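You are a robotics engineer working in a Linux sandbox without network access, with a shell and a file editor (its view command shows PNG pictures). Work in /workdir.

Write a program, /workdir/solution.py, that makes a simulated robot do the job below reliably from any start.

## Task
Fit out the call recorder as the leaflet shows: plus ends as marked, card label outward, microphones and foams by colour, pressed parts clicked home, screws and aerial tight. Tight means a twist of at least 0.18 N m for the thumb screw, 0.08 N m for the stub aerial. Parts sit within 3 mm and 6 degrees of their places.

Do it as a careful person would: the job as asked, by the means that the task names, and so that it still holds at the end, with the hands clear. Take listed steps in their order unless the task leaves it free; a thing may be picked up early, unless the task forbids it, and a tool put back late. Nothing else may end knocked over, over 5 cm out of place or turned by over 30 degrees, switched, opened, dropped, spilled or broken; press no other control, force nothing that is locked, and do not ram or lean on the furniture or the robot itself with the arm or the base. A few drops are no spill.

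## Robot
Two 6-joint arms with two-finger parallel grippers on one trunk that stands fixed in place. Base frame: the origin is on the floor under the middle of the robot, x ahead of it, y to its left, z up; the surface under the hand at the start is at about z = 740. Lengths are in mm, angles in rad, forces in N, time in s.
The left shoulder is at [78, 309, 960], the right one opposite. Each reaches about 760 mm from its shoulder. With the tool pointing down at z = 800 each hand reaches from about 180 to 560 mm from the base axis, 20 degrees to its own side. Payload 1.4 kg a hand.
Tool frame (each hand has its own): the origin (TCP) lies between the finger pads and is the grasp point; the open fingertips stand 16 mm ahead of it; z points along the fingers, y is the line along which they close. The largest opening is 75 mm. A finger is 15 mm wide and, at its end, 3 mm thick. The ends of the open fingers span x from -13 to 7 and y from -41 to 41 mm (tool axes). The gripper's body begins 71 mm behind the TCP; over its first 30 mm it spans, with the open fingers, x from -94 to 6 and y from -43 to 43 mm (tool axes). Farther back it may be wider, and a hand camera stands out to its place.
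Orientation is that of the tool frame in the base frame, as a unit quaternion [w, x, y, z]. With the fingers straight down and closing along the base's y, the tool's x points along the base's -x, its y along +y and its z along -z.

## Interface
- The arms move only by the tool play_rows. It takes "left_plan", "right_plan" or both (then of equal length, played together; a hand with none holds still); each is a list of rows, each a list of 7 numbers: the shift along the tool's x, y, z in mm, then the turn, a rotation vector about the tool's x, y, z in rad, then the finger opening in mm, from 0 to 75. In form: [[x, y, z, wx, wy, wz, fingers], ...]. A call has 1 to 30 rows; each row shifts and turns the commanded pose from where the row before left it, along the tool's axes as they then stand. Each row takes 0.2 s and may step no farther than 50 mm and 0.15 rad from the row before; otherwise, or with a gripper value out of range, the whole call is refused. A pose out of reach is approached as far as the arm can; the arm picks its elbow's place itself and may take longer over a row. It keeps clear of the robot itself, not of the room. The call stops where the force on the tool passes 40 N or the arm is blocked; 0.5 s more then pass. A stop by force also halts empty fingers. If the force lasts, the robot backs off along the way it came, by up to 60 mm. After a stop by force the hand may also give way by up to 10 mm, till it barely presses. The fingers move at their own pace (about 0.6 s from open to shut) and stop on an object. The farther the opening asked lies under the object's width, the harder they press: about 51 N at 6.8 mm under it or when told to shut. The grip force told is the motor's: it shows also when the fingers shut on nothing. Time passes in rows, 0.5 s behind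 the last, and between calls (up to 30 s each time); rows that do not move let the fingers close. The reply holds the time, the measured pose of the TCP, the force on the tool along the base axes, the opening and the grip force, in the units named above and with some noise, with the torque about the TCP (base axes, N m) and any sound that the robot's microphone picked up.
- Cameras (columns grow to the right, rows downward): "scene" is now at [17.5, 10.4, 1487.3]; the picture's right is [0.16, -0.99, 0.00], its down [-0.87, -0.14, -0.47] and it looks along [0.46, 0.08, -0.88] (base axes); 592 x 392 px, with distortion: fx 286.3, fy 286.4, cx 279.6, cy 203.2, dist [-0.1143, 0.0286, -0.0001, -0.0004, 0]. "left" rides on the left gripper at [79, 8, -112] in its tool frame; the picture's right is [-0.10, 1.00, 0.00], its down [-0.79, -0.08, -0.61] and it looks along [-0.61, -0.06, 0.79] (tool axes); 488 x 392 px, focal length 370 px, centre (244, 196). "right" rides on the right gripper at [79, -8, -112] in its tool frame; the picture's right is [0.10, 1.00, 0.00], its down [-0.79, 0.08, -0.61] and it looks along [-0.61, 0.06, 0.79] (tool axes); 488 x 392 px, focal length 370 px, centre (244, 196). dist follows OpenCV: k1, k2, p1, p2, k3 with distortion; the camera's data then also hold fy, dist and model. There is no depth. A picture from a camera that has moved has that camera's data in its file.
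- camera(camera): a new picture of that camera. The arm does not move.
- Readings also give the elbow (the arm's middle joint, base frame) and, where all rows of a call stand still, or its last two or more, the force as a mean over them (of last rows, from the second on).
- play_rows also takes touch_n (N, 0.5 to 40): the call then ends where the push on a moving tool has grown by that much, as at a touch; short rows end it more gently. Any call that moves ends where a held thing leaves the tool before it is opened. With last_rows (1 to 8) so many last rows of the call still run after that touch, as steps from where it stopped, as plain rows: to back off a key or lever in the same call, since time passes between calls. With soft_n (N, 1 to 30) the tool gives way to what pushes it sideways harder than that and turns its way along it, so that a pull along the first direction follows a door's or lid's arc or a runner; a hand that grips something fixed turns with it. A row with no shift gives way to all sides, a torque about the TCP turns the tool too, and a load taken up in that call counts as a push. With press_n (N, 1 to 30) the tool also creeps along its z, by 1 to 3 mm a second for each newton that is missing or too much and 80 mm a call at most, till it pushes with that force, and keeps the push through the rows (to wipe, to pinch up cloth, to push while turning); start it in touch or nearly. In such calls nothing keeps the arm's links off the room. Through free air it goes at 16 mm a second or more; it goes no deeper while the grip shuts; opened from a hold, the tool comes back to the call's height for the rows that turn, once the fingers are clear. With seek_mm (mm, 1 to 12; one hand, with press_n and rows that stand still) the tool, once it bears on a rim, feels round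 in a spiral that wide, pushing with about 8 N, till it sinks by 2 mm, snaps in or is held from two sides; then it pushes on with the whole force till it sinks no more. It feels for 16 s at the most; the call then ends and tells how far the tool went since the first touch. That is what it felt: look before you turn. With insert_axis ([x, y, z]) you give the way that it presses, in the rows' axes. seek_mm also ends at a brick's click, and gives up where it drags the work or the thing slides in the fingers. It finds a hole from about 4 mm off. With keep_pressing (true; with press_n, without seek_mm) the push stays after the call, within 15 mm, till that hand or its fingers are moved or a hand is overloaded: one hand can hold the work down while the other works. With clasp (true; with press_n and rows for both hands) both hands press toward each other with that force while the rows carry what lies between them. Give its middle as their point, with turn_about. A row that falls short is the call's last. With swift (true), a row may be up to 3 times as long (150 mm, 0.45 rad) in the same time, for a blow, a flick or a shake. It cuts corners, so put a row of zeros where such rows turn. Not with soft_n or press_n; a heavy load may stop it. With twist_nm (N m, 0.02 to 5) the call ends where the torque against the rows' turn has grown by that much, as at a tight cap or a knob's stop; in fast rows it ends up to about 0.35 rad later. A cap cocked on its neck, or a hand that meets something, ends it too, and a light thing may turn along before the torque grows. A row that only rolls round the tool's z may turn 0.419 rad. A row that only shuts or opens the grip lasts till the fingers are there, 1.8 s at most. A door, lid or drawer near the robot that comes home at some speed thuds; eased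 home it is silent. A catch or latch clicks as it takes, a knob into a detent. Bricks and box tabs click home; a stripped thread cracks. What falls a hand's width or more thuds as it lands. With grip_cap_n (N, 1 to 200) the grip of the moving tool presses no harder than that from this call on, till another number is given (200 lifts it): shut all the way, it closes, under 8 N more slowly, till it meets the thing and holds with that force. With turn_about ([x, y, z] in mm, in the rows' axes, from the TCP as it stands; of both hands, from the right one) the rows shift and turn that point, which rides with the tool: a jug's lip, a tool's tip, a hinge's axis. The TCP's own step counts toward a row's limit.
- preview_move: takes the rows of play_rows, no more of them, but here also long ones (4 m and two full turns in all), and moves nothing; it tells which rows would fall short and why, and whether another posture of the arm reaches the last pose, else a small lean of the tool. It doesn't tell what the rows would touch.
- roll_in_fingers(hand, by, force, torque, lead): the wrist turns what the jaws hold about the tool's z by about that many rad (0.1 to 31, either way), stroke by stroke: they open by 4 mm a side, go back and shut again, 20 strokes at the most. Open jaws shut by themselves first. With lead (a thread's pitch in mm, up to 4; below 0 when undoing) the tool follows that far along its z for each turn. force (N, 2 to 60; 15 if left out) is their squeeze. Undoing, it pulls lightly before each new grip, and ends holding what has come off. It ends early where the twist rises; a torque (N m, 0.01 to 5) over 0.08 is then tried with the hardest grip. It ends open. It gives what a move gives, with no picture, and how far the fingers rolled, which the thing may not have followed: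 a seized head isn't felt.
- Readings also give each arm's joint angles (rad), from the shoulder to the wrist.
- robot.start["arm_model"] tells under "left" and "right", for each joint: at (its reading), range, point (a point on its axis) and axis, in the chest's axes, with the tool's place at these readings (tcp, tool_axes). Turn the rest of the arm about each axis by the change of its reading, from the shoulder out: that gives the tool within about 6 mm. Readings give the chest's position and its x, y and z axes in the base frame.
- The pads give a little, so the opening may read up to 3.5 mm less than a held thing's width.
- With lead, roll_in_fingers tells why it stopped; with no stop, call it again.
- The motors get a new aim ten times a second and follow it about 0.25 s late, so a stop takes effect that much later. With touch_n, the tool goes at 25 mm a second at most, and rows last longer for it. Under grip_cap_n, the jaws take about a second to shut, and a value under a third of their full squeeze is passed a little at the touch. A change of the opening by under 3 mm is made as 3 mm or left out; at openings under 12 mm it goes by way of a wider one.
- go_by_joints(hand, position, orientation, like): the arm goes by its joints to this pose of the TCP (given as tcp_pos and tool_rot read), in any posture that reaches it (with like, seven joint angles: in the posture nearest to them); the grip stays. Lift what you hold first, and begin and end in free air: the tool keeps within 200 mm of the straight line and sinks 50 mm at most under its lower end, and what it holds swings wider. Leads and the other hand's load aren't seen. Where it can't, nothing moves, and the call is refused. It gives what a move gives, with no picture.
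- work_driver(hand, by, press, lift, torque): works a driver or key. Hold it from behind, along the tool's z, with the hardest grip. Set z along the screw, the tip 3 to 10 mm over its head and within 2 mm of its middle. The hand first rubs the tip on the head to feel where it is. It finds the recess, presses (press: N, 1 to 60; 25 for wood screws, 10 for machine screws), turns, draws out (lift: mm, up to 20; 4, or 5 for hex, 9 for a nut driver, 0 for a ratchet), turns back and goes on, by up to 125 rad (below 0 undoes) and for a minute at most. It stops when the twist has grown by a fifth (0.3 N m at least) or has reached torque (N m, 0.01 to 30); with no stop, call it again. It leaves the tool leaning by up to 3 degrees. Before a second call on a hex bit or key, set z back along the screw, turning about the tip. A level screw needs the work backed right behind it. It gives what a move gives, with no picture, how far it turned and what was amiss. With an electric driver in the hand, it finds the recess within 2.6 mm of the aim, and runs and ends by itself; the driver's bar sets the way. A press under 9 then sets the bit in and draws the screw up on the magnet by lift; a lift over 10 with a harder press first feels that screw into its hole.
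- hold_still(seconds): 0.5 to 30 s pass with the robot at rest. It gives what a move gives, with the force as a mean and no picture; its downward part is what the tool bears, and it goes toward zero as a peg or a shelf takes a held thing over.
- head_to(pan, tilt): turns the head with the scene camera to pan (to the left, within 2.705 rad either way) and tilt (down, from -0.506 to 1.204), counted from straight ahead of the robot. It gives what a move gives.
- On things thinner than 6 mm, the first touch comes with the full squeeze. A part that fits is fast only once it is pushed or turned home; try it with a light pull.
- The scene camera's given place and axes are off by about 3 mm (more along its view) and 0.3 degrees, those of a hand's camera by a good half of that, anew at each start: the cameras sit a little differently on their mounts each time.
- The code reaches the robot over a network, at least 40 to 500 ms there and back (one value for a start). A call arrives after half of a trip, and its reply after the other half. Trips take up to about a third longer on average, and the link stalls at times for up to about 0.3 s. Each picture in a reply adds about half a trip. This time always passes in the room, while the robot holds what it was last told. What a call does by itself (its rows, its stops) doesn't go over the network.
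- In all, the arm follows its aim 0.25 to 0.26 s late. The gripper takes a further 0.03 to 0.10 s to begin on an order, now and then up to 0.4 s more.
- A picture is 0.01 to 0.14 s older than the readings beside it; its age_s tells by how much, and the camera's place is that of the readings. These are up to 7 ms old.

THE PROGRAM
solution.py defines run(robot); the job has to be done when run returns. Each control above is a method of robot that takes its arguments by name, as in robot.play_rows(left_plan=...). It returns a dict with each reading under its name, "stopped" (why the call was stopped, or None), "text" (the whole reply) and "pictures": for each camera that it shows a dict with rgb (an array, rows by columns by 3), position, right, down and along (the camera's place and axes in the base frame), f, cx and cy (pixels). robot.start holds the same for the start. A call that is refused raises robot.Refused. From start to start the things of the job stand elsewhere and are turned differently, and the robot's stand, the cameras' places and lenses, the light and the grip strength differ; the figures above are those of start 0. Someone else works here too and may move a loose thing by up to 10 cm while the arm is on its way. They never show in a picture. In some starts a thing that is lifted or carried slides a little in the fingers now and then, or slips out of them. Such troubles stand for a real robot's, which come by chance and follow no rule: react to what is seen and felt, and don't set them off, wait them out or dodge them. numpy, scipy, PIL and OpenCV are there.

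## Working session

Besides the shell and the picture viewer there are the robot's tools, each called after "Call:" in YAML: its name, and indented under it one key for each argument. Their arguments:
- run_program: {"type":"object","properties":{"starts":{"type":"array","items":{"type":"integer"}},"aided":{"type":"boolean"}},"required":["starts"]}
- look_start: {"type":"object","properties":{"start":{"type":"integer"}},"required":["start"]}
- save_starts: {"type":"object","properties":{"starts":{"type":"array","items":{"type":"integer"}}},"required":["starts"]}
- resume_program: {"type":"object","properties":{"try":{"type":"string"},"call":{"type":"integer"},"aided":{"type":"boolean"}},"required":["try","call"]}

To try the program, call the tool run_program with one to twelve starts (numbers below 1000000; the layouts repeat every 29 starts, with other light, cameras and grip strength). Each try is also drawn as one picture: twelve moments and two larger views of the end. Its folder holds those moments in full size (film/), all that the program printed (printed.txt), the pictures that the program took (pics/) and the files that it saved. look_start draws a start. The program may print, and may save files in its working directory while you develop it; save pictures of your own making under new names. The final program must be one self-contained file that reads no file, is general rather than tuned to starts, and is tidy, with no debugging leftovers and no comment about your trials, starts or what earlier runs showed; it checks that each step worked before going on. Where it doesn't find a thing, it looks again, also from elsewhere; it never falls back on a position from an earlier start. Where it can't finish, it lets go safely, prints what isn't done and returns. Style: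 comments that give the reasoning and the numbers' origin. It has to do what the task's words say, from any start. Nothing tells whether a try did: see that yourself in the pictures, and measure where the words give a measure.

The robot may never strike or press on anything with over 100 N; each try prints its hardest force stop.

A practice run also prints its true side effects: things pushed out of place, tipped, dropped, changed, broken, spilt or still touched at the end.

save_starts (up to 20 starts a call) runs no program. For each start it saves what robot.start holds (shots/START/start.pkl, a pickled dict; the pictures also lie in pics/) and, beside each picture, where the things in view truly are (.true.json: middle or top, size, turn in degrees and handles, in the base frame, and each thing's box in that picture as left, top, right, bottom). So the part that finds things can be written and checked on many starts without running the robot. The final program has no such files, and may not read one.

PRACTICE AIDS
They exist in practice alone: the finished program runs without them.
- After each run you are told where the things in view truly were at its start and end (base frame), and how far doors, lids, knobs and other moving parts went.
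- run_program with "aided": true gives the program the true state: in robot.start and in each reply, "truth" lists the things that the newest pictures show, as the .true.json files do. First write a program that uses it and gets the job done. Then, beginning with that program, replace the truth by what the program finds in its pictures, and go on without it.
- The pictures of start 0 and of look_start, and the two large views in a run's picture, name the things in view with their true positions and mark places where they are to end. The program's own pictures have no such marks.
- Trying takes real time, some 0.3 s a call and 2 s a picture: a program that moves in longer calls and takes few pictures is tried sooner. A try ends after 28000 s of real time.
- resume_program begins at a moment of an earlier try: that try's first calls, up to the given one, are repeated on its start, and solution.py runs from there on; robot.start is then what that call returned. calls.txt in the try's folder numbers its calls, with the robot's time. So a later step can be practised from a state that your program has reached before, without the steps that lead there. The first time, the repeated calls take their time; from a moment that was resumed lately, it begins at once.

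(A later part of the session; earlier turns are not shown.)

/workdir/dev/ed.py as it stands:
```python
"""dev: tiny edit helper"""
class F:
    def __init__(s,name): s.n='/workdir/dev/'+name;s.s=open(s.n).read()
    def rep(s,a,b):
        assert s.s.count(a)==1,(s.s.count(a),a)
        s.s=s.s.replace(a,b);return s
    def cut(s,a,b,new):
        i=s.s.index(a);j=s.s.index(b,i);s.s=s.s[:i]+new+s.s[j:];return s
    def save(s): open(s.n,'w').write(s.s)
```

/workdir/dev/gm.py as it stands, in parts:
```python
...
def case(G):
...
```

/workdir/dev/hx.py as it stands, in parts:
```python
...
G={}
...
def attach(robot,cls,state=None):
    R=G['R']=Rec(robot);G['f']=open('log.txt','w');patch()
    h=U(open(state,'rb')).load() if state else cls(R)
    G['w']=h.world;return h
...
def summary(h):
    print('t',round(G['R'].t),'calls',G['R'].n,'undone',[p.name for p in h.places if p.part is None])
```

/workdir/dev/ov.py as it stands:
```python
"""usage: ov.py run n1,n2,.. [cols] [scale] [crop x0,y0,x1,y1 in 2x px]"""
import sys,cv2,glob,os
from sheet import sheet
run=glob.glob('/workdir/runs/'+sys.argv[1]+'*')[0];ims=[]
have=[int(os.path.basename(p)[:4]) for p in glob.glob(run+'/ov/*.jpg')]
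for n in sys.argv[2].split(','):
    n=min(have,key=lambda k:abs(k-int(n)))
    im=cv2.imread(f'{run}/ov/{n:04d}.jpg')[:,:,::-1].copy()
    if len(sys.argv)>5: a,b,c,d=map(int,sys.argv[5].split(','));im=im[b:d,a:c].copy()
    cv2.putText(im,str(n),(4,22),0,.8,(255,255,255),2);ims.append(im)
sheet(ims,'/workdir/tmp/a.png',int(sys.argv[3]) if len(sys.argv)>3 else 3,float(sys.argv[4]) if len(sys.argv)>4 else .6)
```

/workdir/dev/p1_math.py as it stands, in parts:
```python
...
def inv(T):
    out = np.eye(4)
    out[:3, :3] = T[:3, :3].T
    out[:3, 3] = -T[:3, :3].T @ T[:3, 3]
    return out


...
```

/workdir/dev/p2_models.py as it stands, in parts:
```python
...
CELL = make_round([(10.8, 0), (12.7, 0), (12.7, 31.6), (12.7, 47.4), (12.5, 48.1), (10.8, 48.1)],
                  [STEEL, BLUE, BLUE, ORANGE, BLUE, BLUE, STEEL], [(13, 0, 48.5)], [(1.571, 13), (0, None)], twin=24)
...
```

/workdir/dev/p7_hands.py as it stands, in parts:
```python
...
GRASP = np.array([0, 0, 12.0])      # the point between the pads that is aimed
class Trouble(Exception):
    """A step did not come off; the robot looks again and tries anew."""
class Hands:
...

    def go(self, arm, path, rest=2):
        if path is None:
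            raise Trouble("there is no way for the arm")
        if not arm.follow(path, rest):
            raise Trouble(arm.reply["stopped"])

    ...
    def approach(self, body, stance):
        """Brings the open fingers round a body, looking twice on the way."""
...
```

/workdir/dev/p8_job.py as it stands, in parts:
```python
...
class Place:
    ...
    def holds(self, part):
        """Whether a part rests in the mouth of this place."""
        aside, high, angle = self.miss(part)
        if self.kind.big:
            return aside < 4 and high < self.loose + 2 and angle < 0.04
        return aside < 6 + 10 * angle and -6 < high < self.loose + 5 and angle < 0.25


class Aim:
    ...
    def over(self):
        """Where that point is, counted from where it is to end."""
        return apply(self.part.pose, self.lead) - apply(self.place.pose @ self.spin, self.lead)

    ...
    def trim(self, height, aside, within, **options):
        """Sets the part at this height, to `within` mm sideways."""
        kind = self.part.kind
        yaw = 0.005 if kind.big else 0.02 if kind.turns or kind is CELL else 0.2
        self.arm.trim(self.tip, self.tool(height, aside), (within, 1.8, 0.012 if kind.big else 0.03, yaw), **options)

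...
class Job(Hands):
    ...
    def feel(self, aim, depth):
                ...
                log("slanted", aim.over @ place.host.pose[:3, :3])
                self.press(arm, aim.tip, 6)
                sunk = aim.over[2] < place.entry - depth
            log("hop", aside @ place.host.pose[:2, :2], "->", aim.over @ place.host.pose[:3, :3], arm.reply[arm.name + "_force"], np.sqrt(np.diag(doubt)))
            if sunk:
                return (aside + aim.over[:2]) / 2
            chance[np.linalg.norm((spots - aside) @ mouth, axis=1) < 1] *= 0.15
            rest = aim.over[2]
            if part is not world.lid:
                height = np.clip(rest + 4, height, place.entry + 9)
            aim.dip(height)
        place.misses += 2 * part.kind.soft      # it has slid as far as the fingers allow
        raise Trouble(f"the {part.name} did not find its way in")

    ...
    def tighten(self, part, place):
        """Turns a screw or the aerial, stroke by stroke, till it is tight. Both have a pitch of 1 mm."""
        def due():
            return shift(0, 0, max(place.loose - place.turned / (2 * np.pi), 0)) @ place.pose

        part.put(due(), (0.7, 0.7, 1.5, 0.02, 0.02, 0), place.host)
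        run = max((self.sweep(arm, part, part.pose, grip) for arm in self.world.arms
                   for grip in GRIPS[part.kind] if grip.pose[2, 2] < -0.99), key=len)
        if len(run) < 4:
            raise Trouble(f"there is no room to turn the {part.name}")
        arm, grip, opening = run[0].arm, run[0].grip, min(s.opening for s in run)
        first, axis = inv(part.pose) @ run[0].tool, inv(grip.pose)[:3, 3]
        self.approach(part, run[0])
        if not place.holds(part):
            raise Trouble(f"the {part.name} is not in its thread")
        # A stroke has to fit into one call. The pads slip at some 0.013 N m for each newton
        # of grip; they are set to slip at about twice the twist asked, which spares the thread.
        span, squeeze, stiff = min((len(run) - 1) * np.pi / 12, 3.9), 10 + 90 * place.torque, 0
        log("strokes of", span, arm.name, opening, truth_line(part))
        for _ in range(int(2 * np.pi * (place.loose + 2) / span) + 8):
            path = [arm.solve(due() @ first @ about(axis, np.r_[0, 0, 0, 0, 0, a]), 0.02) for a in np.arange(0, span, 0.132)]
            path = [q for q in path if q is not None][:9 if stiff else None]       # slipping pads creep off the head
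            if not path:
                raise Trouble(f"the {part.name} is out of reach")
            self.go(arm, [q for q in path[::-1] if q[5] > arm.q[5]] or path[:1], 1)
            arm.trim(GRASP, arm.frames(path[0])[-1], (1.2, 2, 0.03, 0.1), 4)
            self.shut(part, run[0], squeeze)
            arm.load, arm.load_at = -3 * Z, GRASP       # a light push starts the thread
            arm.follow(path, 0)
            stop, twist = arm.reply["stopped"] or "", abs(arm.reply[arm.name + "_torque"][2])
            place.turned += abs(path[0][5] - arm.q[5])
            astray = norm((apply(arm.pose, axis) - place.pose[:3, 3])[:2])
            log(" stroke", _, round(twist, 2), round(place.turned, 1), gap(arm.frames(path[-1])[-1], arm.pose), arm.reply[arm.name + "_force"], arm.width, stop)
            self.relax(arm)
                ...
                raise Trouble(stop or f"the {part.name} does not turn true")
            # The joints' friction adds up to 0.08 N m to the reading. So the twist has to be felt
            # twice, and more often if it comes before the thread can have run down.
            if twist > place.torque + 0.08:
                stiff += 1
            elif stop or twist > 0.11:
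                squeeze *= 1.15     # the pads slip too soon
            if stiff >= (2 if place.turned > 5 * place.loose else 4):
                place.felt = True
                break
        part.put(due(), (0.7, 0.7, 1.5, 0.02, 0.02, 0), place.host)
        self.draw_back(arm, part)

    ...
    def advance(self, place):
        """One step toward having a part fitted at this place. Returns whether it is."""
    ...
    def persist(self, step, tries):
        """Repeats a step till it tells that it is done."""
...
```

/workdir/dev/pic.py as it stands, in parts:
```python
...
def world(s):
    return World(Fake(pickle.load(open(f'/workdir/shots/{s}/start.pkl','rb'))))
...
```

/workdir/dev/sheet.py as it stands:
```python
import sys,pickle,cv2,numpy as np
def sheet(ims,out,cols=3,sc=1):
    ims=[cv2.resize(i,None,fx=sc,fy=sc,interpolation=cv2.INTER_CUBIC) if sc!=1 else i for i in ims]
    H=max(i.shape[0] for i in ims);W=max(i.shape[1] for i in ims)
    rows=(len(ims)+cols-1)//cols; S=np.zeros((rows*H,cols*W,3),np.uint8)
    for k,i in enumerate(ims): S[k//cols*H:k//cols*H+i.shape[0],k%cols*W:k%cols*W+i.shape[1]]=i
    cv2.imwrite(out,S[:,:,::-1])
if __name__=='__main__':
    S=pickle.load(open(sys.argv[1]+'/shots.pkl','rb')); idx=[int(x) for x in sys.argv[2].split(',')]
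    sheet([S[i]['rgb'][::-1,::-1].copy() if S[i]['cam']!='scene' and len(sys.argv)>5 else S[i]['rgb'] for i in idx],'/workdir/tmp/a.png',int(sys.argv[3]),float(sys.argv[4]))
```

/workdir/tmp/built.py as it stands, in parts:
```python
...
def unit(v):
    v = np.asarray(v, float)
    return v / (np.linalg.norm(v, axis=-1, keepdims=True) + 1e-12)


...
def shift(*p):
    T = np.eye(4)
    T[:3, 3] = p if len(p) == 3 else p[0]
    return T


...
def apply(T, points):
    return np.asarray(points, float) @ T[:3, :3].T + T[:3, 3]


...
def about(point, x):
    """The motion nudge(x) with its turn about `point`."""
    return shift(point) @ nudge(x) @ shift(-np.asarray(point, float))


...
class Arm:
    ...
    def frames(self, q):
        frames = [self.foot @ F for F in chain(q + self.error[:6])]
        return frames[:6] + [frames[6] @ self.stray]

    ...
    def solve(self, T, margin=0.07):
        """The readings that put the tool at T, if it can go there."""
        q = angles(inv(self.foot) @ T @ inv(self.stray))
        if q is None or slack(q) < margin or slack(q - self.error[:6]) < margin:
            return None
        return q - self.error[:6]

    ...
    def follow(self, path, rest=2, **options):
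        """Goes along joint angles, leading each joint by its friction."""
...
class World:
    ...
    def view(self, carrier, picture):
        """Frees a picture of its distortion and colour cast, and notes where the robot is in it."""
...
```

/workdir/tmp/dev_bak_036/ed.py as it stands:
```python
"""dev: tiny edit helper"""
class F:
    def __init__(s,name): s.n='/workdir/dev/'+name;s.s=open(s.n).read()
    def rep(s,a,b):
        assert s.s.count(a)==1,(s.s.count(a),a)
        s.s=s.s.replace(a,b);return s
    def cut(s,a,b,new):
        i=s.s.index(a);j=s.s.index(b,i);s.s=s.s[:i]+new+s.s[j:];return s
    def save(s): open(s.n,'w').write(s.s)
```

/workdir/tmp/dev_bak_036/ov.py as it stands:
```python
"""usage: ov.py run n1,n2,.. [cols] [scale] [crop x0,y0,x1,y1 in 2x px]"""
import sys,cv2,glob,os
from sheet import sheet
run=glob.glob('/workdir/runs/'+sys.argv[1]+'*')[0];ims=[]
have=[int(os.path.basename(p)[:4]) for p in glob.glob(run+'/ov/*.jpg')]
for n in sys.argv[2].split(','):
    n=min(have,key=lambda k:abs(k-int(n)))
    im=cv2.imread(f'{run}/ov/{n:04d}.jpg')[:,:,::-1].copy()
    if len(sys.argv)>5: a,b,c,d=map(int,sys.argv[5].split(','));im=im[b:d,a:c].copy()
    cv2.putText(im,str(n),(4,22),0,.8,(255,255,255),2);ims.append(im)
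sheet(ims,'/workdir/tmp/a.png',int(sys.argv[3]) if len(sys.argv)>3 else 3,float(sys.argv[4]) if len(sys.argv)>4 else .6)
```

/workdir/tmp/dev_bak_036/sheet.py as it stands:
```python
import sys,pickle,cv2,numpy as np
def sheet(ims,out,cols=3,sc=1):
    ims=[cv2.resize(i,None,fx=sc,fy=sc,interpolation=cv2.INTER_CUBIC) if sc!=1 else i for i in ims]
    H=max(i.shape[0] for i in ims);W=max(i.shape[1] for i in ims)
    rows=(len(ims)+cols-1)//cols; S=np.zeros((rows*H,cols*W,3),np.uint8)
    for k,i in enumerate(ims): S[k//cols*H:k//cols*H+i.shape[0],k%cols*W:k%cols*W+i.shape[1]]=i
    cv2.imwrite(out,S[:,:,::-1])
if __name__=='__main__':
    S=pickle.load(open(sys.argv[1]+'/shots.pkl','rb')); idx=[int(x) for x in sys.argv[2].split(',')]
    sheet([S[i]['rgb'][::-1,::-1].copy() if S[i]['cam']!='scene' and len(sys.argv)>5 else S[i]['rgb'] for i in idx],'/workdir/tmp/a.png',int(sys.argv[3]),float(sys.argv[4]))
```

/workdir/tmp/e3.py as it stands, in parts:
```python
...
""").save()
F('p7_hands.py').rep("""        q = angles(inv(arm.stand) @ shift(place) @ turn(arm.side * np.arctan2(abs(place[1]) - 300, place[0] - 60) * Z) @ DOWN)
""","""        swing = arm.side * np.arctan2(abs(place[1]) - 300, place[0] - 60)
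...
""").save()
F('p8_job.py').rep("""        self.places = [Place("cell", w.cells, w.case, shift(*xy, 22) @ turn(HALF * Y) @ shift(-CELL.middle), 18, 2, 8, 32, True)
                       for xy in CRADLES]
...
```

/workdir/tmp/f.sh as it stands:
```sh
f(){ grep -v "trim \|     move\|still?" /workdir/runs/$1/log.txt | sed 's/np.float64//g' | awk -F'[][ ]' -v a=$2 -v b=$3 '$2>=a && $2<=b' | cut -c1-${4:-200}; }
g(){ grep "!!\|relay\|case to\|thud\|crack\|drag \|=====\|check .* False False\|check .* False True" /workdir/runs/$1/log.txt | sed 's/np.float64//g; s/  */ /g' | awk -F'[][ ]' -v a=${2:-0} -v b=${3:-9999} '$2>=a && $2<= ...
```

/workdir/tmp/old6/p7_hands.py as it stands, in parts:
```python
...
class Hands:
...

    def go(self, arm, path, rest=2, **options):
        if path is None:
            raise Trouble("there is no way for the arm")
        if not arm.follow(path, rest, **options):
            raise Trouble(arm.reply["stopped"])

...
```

```bash
cd /workdir; . tmp/f.sh; f 039_start118 490 800 170 | grep -v "look \|advance" | head -90
```

```text
[491 897] slanted [-3.94 -7.13  9.91]
[492 899] bear 6.0 [-0.32 -0.12 -0.51] [-0.6, -0.4, 9.9] None None
[493 900] hop [-1.47 -1.72] -> [-4.54 -7.85 10.52] [0.3, 0.4, 0.1] [1.09 1.68]
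[504 916] slanted [0.87 1.64 4.8 ]
[505 918] bear 6.0 [-0.45 -0.43 -0.54] [-0.3, -2.2, 11.0] None None
[506 920] hop [-1.15  2.15] -> [0.72 1.23 5.22] [-0.7, -2.8, 5.1] [1.09 1.68]
[511 927] slanted [ 2.28 -1.56  8.77]
[512 929] bear 6.0 [-0.05 -2.29 -3.79] [0.4, -1.2, 5.4] None None
[513 930] hop [ 1.96 -0.82] -> [1.56 0.57 5.48] [0.3, -1.5, 2.8] [1.09 1.68]
[519 939] slanted [-1.89 -8.01  9.8 ]
[520 941] bear 6.0 [-0.4  -0.36 -0.43] [0.0, -0.8, 8.7] None None
[521 942] hop [-0.29 -3.91] -> [-2.35 -8.47 10.33] [-1.1, -0.4, -0.7] [1.09 1.68]
[528 952] slanted [0.79 2.7  8.26]
[529 954] bear 6.0 [-0.59 -0.21 -1.66] [1.7, 2.5, 5.4] None None
[530 956] hop [-0.26  3.85] -> [0.81 1.68 7.81] [-0.2, -1.0, 0.5] [1.09 1.68]
[531 957] !! Trying again: the drier did not find its way in
[541 970] in hand [-0.61 -0.01  3.05 -0.    0.02  0.  ] case:[0.1 0.7 0.7] drier:[ 1.  -0.9  1.4]
[546 978] slanted [-0.42 -0.23  9.38]
[547 980] bear 6.0 [-1.4  -2.54 -4.28] [0.9, 0.1, 5.2] None None
[548 982] hop [0.08 0.11] -> [0.4  2.24 5.71] [0.3, -1.9, 2.2] [1.07 1.6 ]
[554 990] slanted [-0.99 -5.21 10.07]
[555 992] bear 6.0 [-0.48 -0.17 -0.39] [-0.6, -1.0, 10.6] None None
[556 994] hop [-0.26 -1.28] -> [-0.83 -5.86 10.67] [-0.8, 0.6, 0.7] [1.07 1.6 ]
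[562 1002] slanted [0.81 2.11 5.04]
[563 1004] bear 6.0 [-0.57 -0.53 -0.48] [-0.1, -1.8, 9.4] None None
[564 1006] hop [-0.08  2.15] -> [0.64 1.97 5.41] [-1.5, -2.6, 3.4] [1.07 1.6 ]
[570 1014] slanted [-2.97 -2.44  9.96]
[571 1016] bear 6.0 [-0.34 -0.21 -0.59] [1.0, -3.0, 12.6] None None
[572 1018] hop [-1.73  0.69] -> [-3.41 -3.18 10.55] [-1.1, -0.1, 0.0] [1.07 1.6 ]
[579 1028] slanted [ 1.27 -0.13  8.79]
[580 1030] bear 6.0 [-0.41 -2.08 -3.78] [2.3, 1.6, 4.6] None None
[581 1031] hop [ 1.18 -0.21] -> [0.79 1.81 5.51] [-0.2, -0.2, 1.8] [1.07 1.6 ]
[589 1043] slanted [-1.56 -6.19 10.  ]
[590 1045] bear 6.0 [-0.47 -0.17 -0.73] [-0.1, -2.6, 11.3] None None
[591 1046] hop [ 0.44 -2.33] -> [-1.83 -7.3  10.71] [0.0, -0.5, -0.5] [1.07 1.6 ]
[599 1058] slanted [1.1  1.8  4.87]
[600 1059] bear 6.0 [-0.55 -0.46 -0.69] [0.0, -2.8, 13.4] None None
[601 1061] hop [1.3 1.3] -> [0.98 1.5  5.2 ] [-1.6, -0.6, 4.9] [1.07 1.6 ]
[609 1072] slanted [-3.44 -5.35  9.86]
[610 1074] bear 6.0 [-0.38 -0.27 -0.59] [-0.4, -1.1, 9.9] None None
[611 1076] hop [-1.65 -1.36] -> [-3.79 -5.93 10.4 ] [0.1, -0.2, -0.3] [1.07 1.6 ]
[618 1086] slanted [0.9  1.82 4.93]
[619 1088] bear 6.0 [-0.43 -0.54 -0.26] [-0.2, -1.1, 9.1] None None
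[620 1089] hop [-1.06  2.04] -> [0.88 1.58 5.52] [-0.4, -1.7, 3.9] [1.07 1.6 ]
[626 1098] slanted [ 1.08 -2.34  9.74]
[627 1100] bear 6.0 [-0.58 -0.29 -0.41] [0.4, -3.2, 12.9] None None
[628 1101] hop [ 1.56 -1.3 ] -> [ 0.87 -2.57 10.33] [0.4, -1.1, 3.3] [1.07 1.6 ]
[634 1110] slanted [-2.58 -6.14  9.57]
[635 1112] bear 6.0 [-0.49 -0.32 -0.48] [0.4, -1.3, 9.9] None None
[636 1113] hop [-0.44 -3.06] -> [-2.82 -6.55 10.2 ] [-0.6, -0.3, 0.2] [1.07 1.6 ]
[644 1124] slanted [1.13 1.52 5.04]
[645 1126] bear 6.0 [-0.45 -0.55 -0.52] [0.3, 0.3, 9.1] None None
[646 1128] hop [0.69 3.46] -> [0.85 1.44 5.59] [-1.7, -1.4, 3.2] [1.07 1.6 ]
[647 1129] !! Trying again: the drier did not find its way in
[659 1144] in hand [-0.49 -0.01  3.04  0.    0.02  0.  ] case:[0.3 0.9 0.6] drier:[ 1.4 -0.5  1.8]
[664 1152] slanted [-0.13  0.02  9.15]
[665 1154] bear 6.0 [-1.26 -2.37 -4.43] [0.0, -0.3, 7.1] None None
[666 1156] hop [0.26 0.13] -> [0.25 2.14 5.37] [-0.5, -2.1, 2.7] [1.07 1.55]
[673 1166] slanted [-2.14 -6.3   9.89]
[674 1168] bear 6.0 [-0.3  -0.1  -0.54] [-1.0, -1.8, 12.4] None None
[675 1169] hop [-0.3 -1.2] -> [-2.67 -7.15 10.58] [-0.4, -0.6, 1.3] [1.07 1.55]
[683 1181] slanted [0.75 1.89 5.1 ]
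[684 1183] bear 6.0 [-0.61 -0.72 -0.92] [-0.5, -1.1, 10.7] None None
[685 1184] hop [-0.21  1.55] -> [0.38 1.97 5.42] [-1.9, -1.8, 5.0] [1.07 1.55]
[691 1193] slanted [-2.   -0.99  9.96]
[692 1195] bear 6.0 [-0.74 -0.55 -0.62] [-0.3, -5.3, 15.7] None None
[693 1197] hop [-1.84  0.15] -> [-2.22 -1.11 10.43] [-2.0, -2.9, 4.6] [1.07 1.55]
[698 1204] slanted [-0.31 -4.17  9.93]
[699 1206] bear 6.0 [-0.11 -0.29 -0.47] [-0.4, -1.0, 9.0] None None
[700 1207] hop [ 0.73 -1.66] -> [-0.72 -4.7  10.45] [-0.6, -0.5, 0.4] [1.07 1.55]
[707 1217] slanted [1.1  1.18 5.04]
[708 1219] bear 6.0 [-0.4  -0.58 -0.8 ] [-0.7, -2.8, 11.9] None None
[709 1221] hop [1.43 0.53] -> [0.86 1.19 5.25] [-1.3, -2.1, 4.3] [1.07 1.55]
[718 1233] slanted [0.95 2.01 5.03]
[719 1235] bear 6.0 [-0.25 -0.44 -0.66] [-0.8, -2.4, 10.8] None None
[720 1237] hop [0.31 2.67] -> [0.69 1.6  5.69] [-2.1, -3.0, 5.1] [1.07 1.55]
[726 1245] slanted [-2.65 -7.12  9.67]
[727 1247] bear 6.0 [-0.44 -0.27 -0.44] [0.8, -0.9, 8.7] None None
[728 1249] hop [-0.88 -2.29] -> [-3.03 -7.59 10.43] [0.2, 0.9, -0.3] [1.07 1.55]
[737 1261] slanted [0.6  2.14 5.06]
[738 1263] bear 6.0 [-0.43 -0.48 -0.53] [0.4, -3.3, 13.3] None None
[739 1265] hop [-1.45  2.09] -> [0.46 1.98 5.65] [0.1, -1.7, 2.4] [1.07 1.55]
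[746 1275] slanted [ 2.02 -1.76  8.81]
[747 1276] bear 6.0 [-0.29 -2.41 -4.33] [-0.2, 0.0, 7.1] None None
[748 1278] hop [ 1.53 -1.04] -> [1.5  0.83 5.18] [-0.2, -1.7, 2.4] [1.07 1.55]
[756 1290] slanted [ 0.18 -0.45  8.21]
[757 1291] bear 6.0 [-1.29 -2.2  -3.67] [0.3, -2.3, 10.6] None None
[758 1293] hop [-0.98  0.03] -> [0.81 1.31 5.2 ] [-1.7, -3.0, 4.9] [1.07 1.55]
[763 1300] slanted [-1.03 -7.53  9.64]
[764 1302] bear 6.0 [-0.52 -0.19 -0.61] [-1.0, -2.0, 11.5] None None
```

```bash
cd /workdir; . tmp/f.sh; f 039_start129 985 1420 150 | grep -v "look \|advance\|bear\|slanted" | head -70
```

```text
[987 1780] hop [ 0.51 -0.94] -> [-7.22 -4.24 22.86] [0.0, -0.9, 2.1] [1.14 1.24]
[1000 1797] hop [0.05 0.84] -> [-6.95 -3.85 22.77] [-0.3, -0.4, 1.9] [1.14 1.24]
[1013 1815] hop [ 0.24 -1.53] -> [-9.09 -6.26 22.52] [-1.3, -2.1, 1.8] [1.14 1.24]
[1026 1832] hop [-1.46 -0.6 ] -> [-8.11 -5.39 22.45] [-0.9, -0.7, 2.0] [1.14 1.24]
[1039 1849] hop [0.71 0.34] -> [-7.25 -2.6  22.47] [0.9, -1.1, 1.5] [1.14 1.24]
[1040 1851] !! Trying again: the yellow microphone did not find its way in
[1050 1864] in hand [ 1.42 -0.42  4.02 -0.    0.15 -0.  ] case:[-0.9 -1.3  0.3] yellow microphone:[-0.4 -7.1 11.2]
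[1058 1876] hop [11.5  -5.06] -> [ 3.77 -9.88 23.13] [0.2, 0.3, 0.6] [1.17 1.28]
[1071 1893] hop [ 1.14 -0.87] -> [-6.76 -5.47 22.83] [-1.5, 0.9, 3.1] [1.17 1.28]
[1084 1910] hop [ 1.48 -0.91] -> [-6.13 -5.13 22.81] [-0.2, -0.6, 1.4] [1.17 1.28]
[1097 1928] hop [ 1.18 -1.51] -> [-5.92 -6.86 22.82] [0.5, -0.2, 0.7] [1.17 1.28]
[1110 1946] hop [ 0.68 -0.81] -> [-7.49 -4.86 22.88] [-0.7, 0.1, 1.0] [1.17 1.28]
[1123 1963] hop [ 1.33 -0.11] -> [-9.   -3.   22.54] [0.1, -1.7, 4.3] [1.17 1.28]
[1136 1980] hop [-0.36 -0.86] -> [-9.69 -1.7  22.62] [-0.5, 0.0, 2.4] [1.17 1.28]
[1149 1997] hop [ 1.06 -0.15] -> [-6.72 -4.34 22.52] [0.8, 0.3, 1.7] [1.17 1.28]
[1162 2015] hop [0.12 0.86] -> [-7.83 -3.98 22.39] [-0.3, 1.1, 3.0] [1.17 1.28]
[1175 2032] hop [-0.34  0.18] -> [-7.86 -3.64 22.45] [-0.8, -0.5, 2.2] [1.17 1.28]
[1188 2049] hop [-0.71 -0.29] -> [-8.6  -4.4  22.44] [-0.2, 0.1, 2.7] [1.17 1.28]
[1201 2067] hop [1.16 1.62] -> [-7.66 -5.38 22.19] [-1.5, -0.8, 4.7] [1.17 1.28]
[1202 2068] !! Trying again: the yellow microphone did not find its way in
[1212 2081] in hand [ 1.26 -0.47  5.04  0.    0.16  0.  ] case:[-1.  -2.2  0.3] yellow microphone:[ 0.3 -7.6 11.6]
[1223 2097] hop [11.49 -4.61] -> [  3.18 -11.    23.41] [0.1, -0.1, 1.3] [1.12 1.18]
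[1236 2115] hop [ 1.7 -1.5] -> [-8.2  -5.55 22.98] [0.4, -1.0, 3.1] [1.12 1.18]
[1249 2132] hop [ 0.79 -0.62] -> [-7.22 -4.3  22.99] [0.7, -1.4, 3.6] [1.12 1.18]
[1262 2150] hop [ 1.07 -0.75] -> [-8.   -5.85 23.03] [0.3, -1.5, 2.7] [1.12 1.18]
[1275 2167] hop [ 0.26 -0.08] -> [-7.34 -5.56 22.85] [-0.9, 0.0, 3.8] [1.12 1.18]
[1288 2185] hop [ 0.32 -0.34] -> [-7.34 -5.51 23.04] [0.9, -1.1, 3.6] [1.12 1.18]
[1301 2202] hop [ 0.58 -0.7 ] -> [-7.75 -5.38 22.69] [1.1, -1.2, 2.9] [1.12 1.18]
[1314 2219] hop [-0.15  0.33] -> [-7.23 -4.86 22.85] [-0.4, -0.9, 3.5] [1.12 1.18]
[1327 2237] hop [-0.75 -2.21] -> [-7.9  -9.09 22.65] [-0.6, 0.6, 3.1] [1.12 1.18]
[1340 2254] hop [1.44 2.04] -> [-7.3  -2.33 22.57] [-0.7, -1.2, 3.4] [1.12 1.18]
[1353 2272] hop [-0.57 -0.67] -> [-8.05 -4.85 22.53] [0.2, -0.4, 2.8] [1.12 1.18]
[1366 2289] hop [-1.12  0.65] -> [-8.9  -3.1  22.52] [1.4, -1.1, 2.0] [1.12 1.18]
[1367 2290] !! Trying again: the yellow microphone did not find its way in
[1375 2308] down [-2.06  3.59 -8.34 -0.02 -0.    0.01] [-0.6, -0.5, 3.5]
[1382 2316] ===== yellow microphone yellow microphone right 7.6 [ 0.42 -0.28 -0.86] [324.0, 78.0, 750.0] yaw 180.0 tilt 94
[1403 2351] at grip 14 [ 1.03 -2.57 -1.81  0.02 -0.01 -0.01]
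[1404 2352] shut 14.9 53.8
[1405 2354] lifted [ 0.84  7.59  8.57 -0.03  0.01 -0.  ]
[1409 2357] in hand [-0.57  0.17 -2.13 -0.    0.02  0.  ] yellow microphone:[-1.1 -2.   2.2]
[1416 2370] in hand [-1.08  0.25 -2.14  0.    0.03  0.  ] case:[-0.9 -2.   0.3] yellow microphone:[-0.2 -3.   1.4]
```

```bash
cd /workdir; . tmp/f.sh; f 039_start129 858 962 170 | head -50; grep -n "^\[89[0-9] \|^\[9[01][0-9] " runs/039_start129/log.txt | grep trim | head -20 | cut -c1-150; ls runs/039_start129/ov | awk '$0>="0860" && $0<="1060"' | grep jpg | tr '\n' ' '
```

```text
[863 1603] look right [('case', (0.71), (0.81)), ('aerial', (0.65), (1.0))] ov/0863.jpg
[863 1603] check aerial True True 0 True [ 0.03 -0.12  0.  ] [326.0, -182.0, 815.0] yaw 104.0 tilt 0 [326.0, -122.0, 764.0] yaw -179.0 tilt 0
[863 1603] advance yellow microphone
[863 1603] ===== yellow microphone yellow microphone right 7.7 [ 0.41  0.22 -0.89] [567.0, -324.0, 750.0] yaw -117.0 tilt 94
[867 1612] look right [('yellow microphone', (0.52), (0.93))] ov/0867.jpg
[870 1615] look right [('yellow microphone', (0.46), (0.78))] ov/0870.jpg
[874 1622] at grip 14 [ 1.41  0.3   0.6   0.   -0.01  0.01]
[875 1623] shut 14.5 53.3
[876 1626] lifted [ 4.85  1.73  3.48 -0.01  0.01  0.01]
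[880 1628] look right [('yellow microphone', (0.63), (0.79))] ov/0880.jpg
[880 1628] in hand [ 2.62 -0.26  2.83  0.    0.12  0.  ] yellow microphone:[-7.7 -6.8  5.7]
[880 1628] advance yellow microphone
[884 1640] look right [('case', (0.51), (0.64)), ('yellow microphone', (0.53), (0.8))] ov/0884.jpg
[888 1646] look right [('case', (0.53), (0.6)), ('yellow microphone', (0.46), (0.8))] ov/0888.jpg
[888 1646] in hand [ 2.94 -0.38  3.23  0.    0.12  0.  ] case:[-0.9 -1.3  0.3] yellow microphone:[-0.5 -6.8 11.5]
[894 1655] slanted [  3.49 -10.22  22.92]
[895 1657] bear 6.0 [-0.18 -0.12 -0.75] [0.1, -0.2, 7.8] None None
[896 1658] hop [11.94 -5.5 ] -> [  3.27 -10.35  23.2 ] [-0.4, -0.3, 1.6] [1.14 1.24]
[907 1672] slanted [-3.14 -8.51 22.7 ]
[908 1674] bear 6.0 [ 0.26 -0.18 -0.56] [0.7, -1.8, 7.6] None None
[909 1676] hop [ 2.98 -3.09] -> [-3.57 -8.71 23.27] [0.4, -0.4, 1.6] [1.14 1.24]
[920 1690] slanted [-5.15 -6.81 22.55]
[921 1692] bear 6.0 [ 0.11 -0.06 -0.34] [-0.1, 0.1, 8.5] None None
[922 1693] hop [ 1.73 -1.8 ] -> [-6.07 -6.65 23.24] [-1.0, 1.7, 1.7] [1.14 1.24]
[933 1708] slanted [-5.34 -6.64 22.25]
[934 1709] bear 6.0 [ 0.58 -0.21 -0.65] [-0.1, -1.9, 10.8] None None
[935 1711] hop [ 1.56 -1.24] -> [-6.18 -6.95 22.92] [-1.3, -1.2, 3.8] [1.14 1.24]
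[946 1725] slanted [-6.24 -6.57 22.16]
[947 1727] bear 6.0 [ 0.4  -0.1  -0.22] [0.4, -0.8, 8.5] None None
[948 1728] hop [ 1.36 -1.22] -> [-6.79 -6.94 22.98] [0.2, -0.5, 1.4] [1.14 1.24]
[959 1742] slanted [-6.35 -4.91 21.97]
[960 1744] bear 6.0 [ 0.73 -0.18 -0.52] [0.1, -2.3, 9.0] None None
[961 1745] hop [ 1.53 -0.76] -> [-7.39 -5.16 22.84] [-1.0, -1.0, 2.3] [1.14 1.24]
833:[890 1650]    trim [ 12.32  -5.46  -6.05 -30.57 -34.43  30.33] [-0.23 -0.   -0.03 -6.98 -6.99 -0.32]
835:[891 1651]    trim [ 12.67  -5.53  -6.15 -30.96 -36.13  30.48] [ -0.23  -0.    -0.03 -10.46 -10.47  -0.32]
837:[892 1652]    trim [ 12.    -5.36  -6.01 -30.37 -33.6   30.46] [ -0.23  -0.    -0.03 -13.93 -13.94  -0.32]
842:[897 1659]    trim [  20.3   -16.55   -2.23 -129.95 -114.32   68.94] [ -0.19  -0.    -0.02 -11.36 -11.37  -0.26]
844:[898 1661]    trim [-2.11 -0.06 -2.88  3.72 24.38 49.32] [ -2.32   3.5   -0.02  -5.21 -11.48   2.7 ]
846:[899 1662]    trim [  0.53  -1.12  -2.53 -16.15   9.41  54.6 ] [ -0.94   4.52  -0.02  -3.22 -10.99   3.49]
848:[900 1663]    trim [  0.64  -1.02  -2.4  -29.66  -0.32  66.71] [  0.42   4.37  -0.02  -3.14 -10.7    3.39]
850:[901 1665]    trim [  0.6   -1.09  -2.3  -30.82  -0.02  66.25] [  0.42   4.36  -0.02  -3.13 -14.15   3.38]
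852:[902 1666]    trim [  0.26  -0.95  -2.17 -31.17   0.43  65.99] [  0.41   4.34  -0.02  -3.11 -17.6    3.37]
854:[903 1667]    trim [  1.95  -1.39  -2.79 -12.01   7.36  47.04] [  1.34   5.36  -0.02  -4.49 -20.35   3.22]
856:[904 1668]    trim [  1.97  -1.3   -2.57 -10.14   6.65  44.94] [  4.79   5.34  -0.02  -4.47 -23.76   3.21]
858:[905 1670]    trim [ 3.01 -3.06 -2.51 -8.95  4.23 34.63] [  3.66   5.26  -0.02  -4.4  -26.89   3.16]
862:[910 1677]    trim [  11.5   -13.56   -2.25 -103.58  -75.64   65.83] [  3.03   4.35  -0.01  -3.64 -22.27   2.62]
864:[911 1678]    trim [ 2.63  0.24 -3.02 21.58 -0.22 32.98] [  2.4    6.45  -0.01  -2.88 -20.81   3.42]
866:[912 1680]    trim [ 1.59 -2.32 -2.4  -3.27 -2.26 39.54] [  2.28   6.35  -0.01  -2.22 -23.24   6.34]
868:[913 1681]    trim [  2.42  -3.58  -2.28 -23.8    4.3   38.72] [  0.15   5.15  -0.01  -2.11 -22.07   5.5 ]
870:[914 1682]    trim [  2.53  -2.2   -2.49 -10.56   8.9   33.56] [  0.15   5.64  -0.01  -2.06 -24.99   5.36]
872:[915 1683]    trim [  2.29  -2.15  -2.4  -10.37  -0.76  40.17] [  0.14   5.54  -0.01  -3.03 -28.04   5.91]
874:[916 1684]    trim [ 2.44 -2.04 -2.37 -9.36 -3.63 40.74] [  0.14   5.52  -0.01  -3.01 -31.43   5.88]
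876:[917 1686]    trim [ 2.51 -2.06 -2.31 -9.42  6.76 33.96] [  0.14   5.42  -0.01  -5.88 -34.35   2.48]
0863.jpg 0867.jpg 0870.jpg 0880.jpg 0884.jpg 0888.jpg 1046.jpg 1050.jpg 
```

```bash
cd /workdir; python dev/ov.py 039_start129 880,888,1046,1050 2 0.8
```

```text
(no output)
```

View /workdir/tmp/a.png

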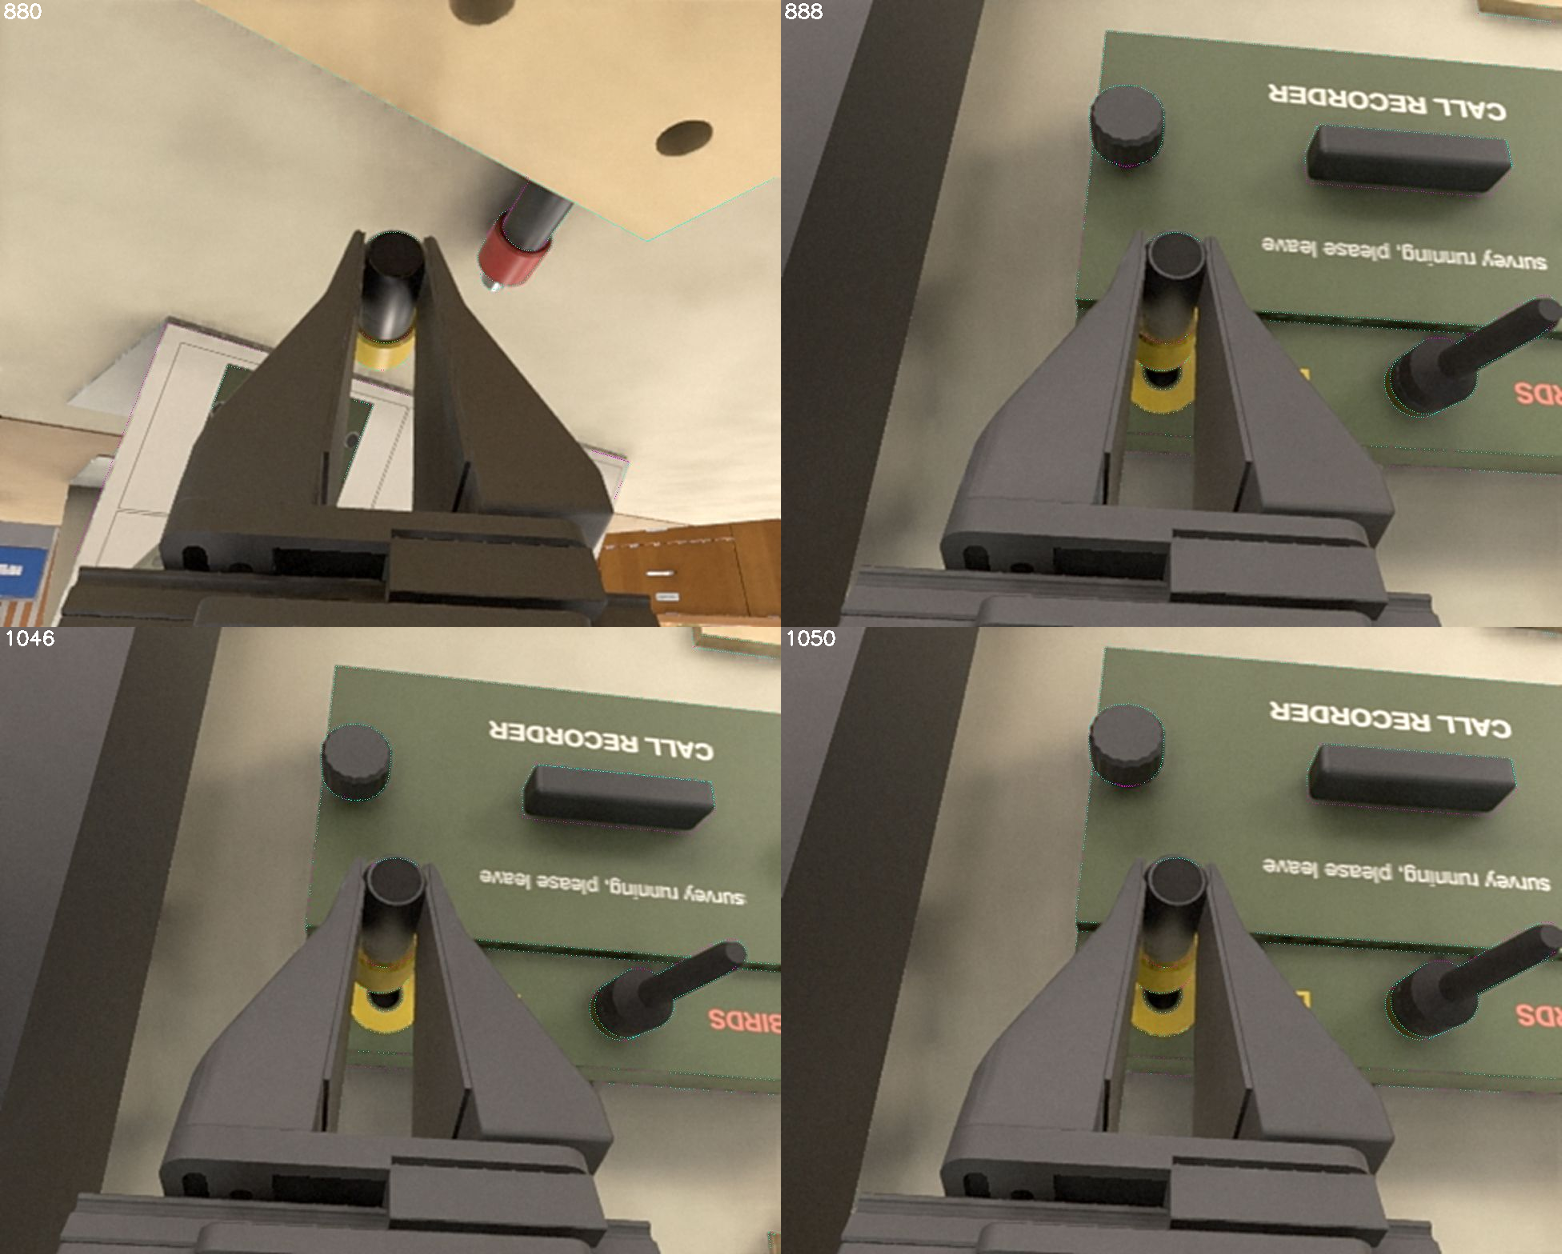

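```bash
cd /workdir/dev; python - <<'E'
from ed import F
F('p7_hands.py').rep('''    def go(self, arm, path, rest=2):
        if path is None:
            raise Trouble("there is no way for the arm")
        if not arm.follow(path, rest):''','''    def go(self, arm, path, rest=2, **options):
        if path is None:
            raise Trouble("there is no way for the arm")
        if not arm.follow(path, rest, **options):''').save()
f=F('p8_job.py')
f.rep('''        return aside < 6 + 10 * angle and -6 < high < self.loose + 5 and angle < 0.25
''','''        if self.turned > 2 * np.pi:     # it may have caught, and would lift the case if it were taken
            return aside < 13 and high < self.loose + 12 and angle < 0.6
        return aside < 6 + 10 * angle and -6 < high < self.loose + 5 and angle < 0.25
''')
f.rep('''        def due():
            return shift(0, 0, max(place.loose - place.turned / (2 * np.pi), 0)) @ place.pose

''','''        def due():
            return shift(0, 0, max(place.loose - place.turned / (2 * np.pi), 0)) @ place.pose

        def stroke(height):
            start = shift(0, 0, height) @ due() @ first
            path = [arm.solve(start @ about(axis, np.r_[0, 0, 0, 0, 0, a]), 0.02) for a in np.arange(0, span, 0.132)]
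            return [q for q in path if q is not None]

''')
f.rep('''        self.approach(part, run[0])
        if not place.holds(part):''','''        self.approach(part, run[0])
        self.world.case.sure = False        # till all has gone well, as a hand that catches on it drags it round
        if not place.holds(part):''')
f.cut('''            path = [arm.solve(due() @ first @ about(axis''','''            arm.trim(GRASP, arm.frames(path[0])''','''            path = stroke(0)[:9 if stiff else None]     # slipping pads creep off the head
            if not path:
                raise Trouble(f"the {part.name} is out of reach")
            # The open fingers go back 4 mm higher, clear of the case.
            self.go(arm, [q for q in stroke(4)[::-1] if q[5] > arm.q[5]] + path[:1], 1, twist_nm=0.35)
''')
f.rep('''                place.felt = True
                break
        part.put(due()''','''                place.felt = True
                break
        self.world.case.sure = True
        part.put(due()''')
f.rep('''            if part is not world.lid:
                height = np.clip(rest + 4, height, place.entry + 9)
''','''            if rest > place.entry and not (part.kind.turns or part.kind.soft or part.kind is CELL):
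                # Nothing stands out round this mouth. So the pictures have misjudged the part, as they do along their view.
                ray = unit(part.centre - apply(arm.pose, arm.mount[:3, 3]))
                part.local = inv(arm.pose) @ shift(0.8 * (rest - place.entry) * ray / max(-ray[2], 0.6)) @ part.pose
                rest = aim.over[2]
            if part is not world.lid:
                height = np.clip(rest + 4, height, place.entry + 9)
''')
f.save()
E
grep -n "def hand_meshes" -B2 -A3 p2_models.py p3_vision.py | head; cat drv_full.py; cat > drv_res.py <<'E'
import sys; sys.path.insert(0,'/workdir/dev')
from hx import *
STATE='/workdir/runs/039_start1011/state/0931.pkl'
def run(robot):
    h=attach(robot,Job,STATE);G["most"]=8;G["cap"]=900
    for arm in h.world.arms: arm.robot=G['R']
    try:
        for place in h.places:
            if place.part is None and not h.persist(lambda: h.advance(place), 24): break
        h.persist(h.tidy,4)
    except Capped: print('capped')
    summary(h)
E
cp drv_res.py ../solution.py
```

```text
p2_models.py-201-
p2_models.py-202-
p2_models.py:203:def hand_meshes(side, opening):
p2_models.py-204-    """The fingers, the rack that the hand's camera sees on the outer one, and the gripper's body."""
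p2_models.py-205-    return [*((FINGERS[s], shift(0, s * opening / 2, 0)) for s in (-1, 1)),
p2_models.py-206-            (RACK, shift(0, side * (opening / 2 - 6), 0)), (BODY, np.eye(4))]
import sys; sys.path.insert(0,'/workdir/dev')
from hx import *
def run(robot):
    h=attach(robot,Job);G["most"]=12;G["cap"]=1900;G["tr"]=0
    try: h.work()
    except Capped: print('capped')
    summary(h)
```

```bash
cd /workdir/dev; python - <<'E'
from ed import F
f=F('p8_job.py')
f.cut('''                # Nothing stands out round this mouth.''','''                rest = aim.over[2]
            if part is not world.lid:''','''                # Nothing stands out round this mouth, so the pictures have misjudged the part: most likely along their view.
                ray = unit(part.centre - apply(arm.pose, arm.mount[:3, 3]))
                way = 4 * ray[2] * ray + Z
                part.local = inv(arm.pose) @ shift(0.8 * (place.entry - rest) * way / way[2]) @ part.pose
''')
f.save()
E
sed -n '/def feel/,/def thread/p' p8_job.py | tail -24
```

```text
            sunk = aim.over[2] < place.entry - depth if part.kind.soft else aim.probe(place.entry - depth)
            if not (sunk or part.kind.turns or part.kind.soft) and arm.pose[2, 2] > -0.9:
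                # A slanted hand gives way at the wrist, so its dips hardly press, and shove the part against the wall.
                log("slanted", aim.over @ place.host.pose[:3, :3])
                self.press(arm, aim.tip, 6)
                sunk = aim.over[2] < place.entry - depth
            log("hop", aside @ place.host.pose[:2, :2], "->", aim.over @ place.host.pose[:3, :3], arm.reply[arm.name + "_force"], np.sqrt(np.diag(doubt)))
            if sunk:
                return (aside + aim.over[:2]) / 2
            chance[np.linalg.norm((spots - aside) @ mouth, axis=1) < 1] *= 0.15
            rest = aim.over[2]
            if rest > place.entry and not (part.kind.turns or part.kind.soft or part.kind is CELL):
                # Nothing stands out round this mouth, so the pictures have misjudged the part: most likely along their view.
                ray = unit(part.centre - apply(arm.pose, arm.mount[:3, 3]))
                way = 4 * ray[2] * ray + Z
                part.local = inv(arm.pose) @ shift(0.8 * (place.entry - rest) * way / way[2]) @ part.pose
                rest = aim.over[2]
            if part is not world.lid:
                height = np.clip(rest + 4, height, place.entry + 9)
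            aim.dip(height)
        place.misses += 2 * part.kind.soft      # it has slid as far as the fingers allow
        raise Trouble(f"the {part.name} did not find its way in")

    def thread(self, aim):
```

Call:
resume_program:
  try: "039_start1011"
  call: 931
  aided: true

```text
start 1011: the program ran to its end; ended at 2349 s after 437 calls; force stops 0; side effects: none; picture: runs/041_start1011/film.png
truly, at the start (base frame, mm): recorder case middle [435.0, -179.0, 764.0], turned -164.0 degrees; drier canister middle [353.0, -17.0, 755.0], turned -98.0 degrees; recorder lid middle [696.0, -199.0, 760.0], turned -80.0 degrees; recorder cell middle [607.0, 212.0, 753.0], turned 174.0 degrees; recorder cell middle [684.0, 83.0, 753.0], turned -95.0 degrees; recorder cell middle [600.0, 130.0, 753.0], turned -35.0 degrees; recorder cell middle [723.0, -14.0, 753.0], turned 161.0 degrees; memory card middle [448.0, 176.0, 765.0], turned -88.0 degrees; thumb screw middle [414.0, -547.0, 770.0], turned -98.0 degrees; stub aerial middle [478.0, -540.0, 804.0], turned -98.0 degrees; red microphone middle [683.0, -374.0, 750.0], turned -57.0 degrees; yellow microphone middle [548.0, -421.0, 750.0], turned -11.0 degrees; red foam windshield middle [435.0, -368.0, 790.0], turned -98.0 degrees; yellow foam windshield middle [427.0, -427.0, 790.0], turned -98.0 degrees; drilled block middle [456.0, -462.0, 759.0], turned -98.0 degrees; cell board middle [486.0, 99.0, 750.0], turned -88.0 degrees
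truly, at the end (base frame, mm): recorder case middle [303.0, -179.0, 764.0], turned -90.0 degrees; recorder lid middle [282.0, -178.0, 782.0], turned -90.0 degrees; thumb screw middle [282.0, -77.0, 785.0], turned 168.0 degrees; thumb screw middle [282.0, -281.0, 785.0], turned 173.0 degrees; stub aerial middle [363.0, -179.0, 815.0], turned 18.0 degrees; red microphone middle [363.0, -94.0, 801.0], turned 158.0 degrees; yellow microphone middle [363.0, -264.0, 801.0], turned -60.0 degrees; red foam windshield middle [363.0, -94.0, 829.0], turned 147.0 degrees; yellow foam windshield middle [363.0, -264.0, 829.0], turned -73.0 degrees; drilled block middle [455.0, -461.0, 759.0], turned -98.0 degrees
t 2349 calls 437 undone []
```

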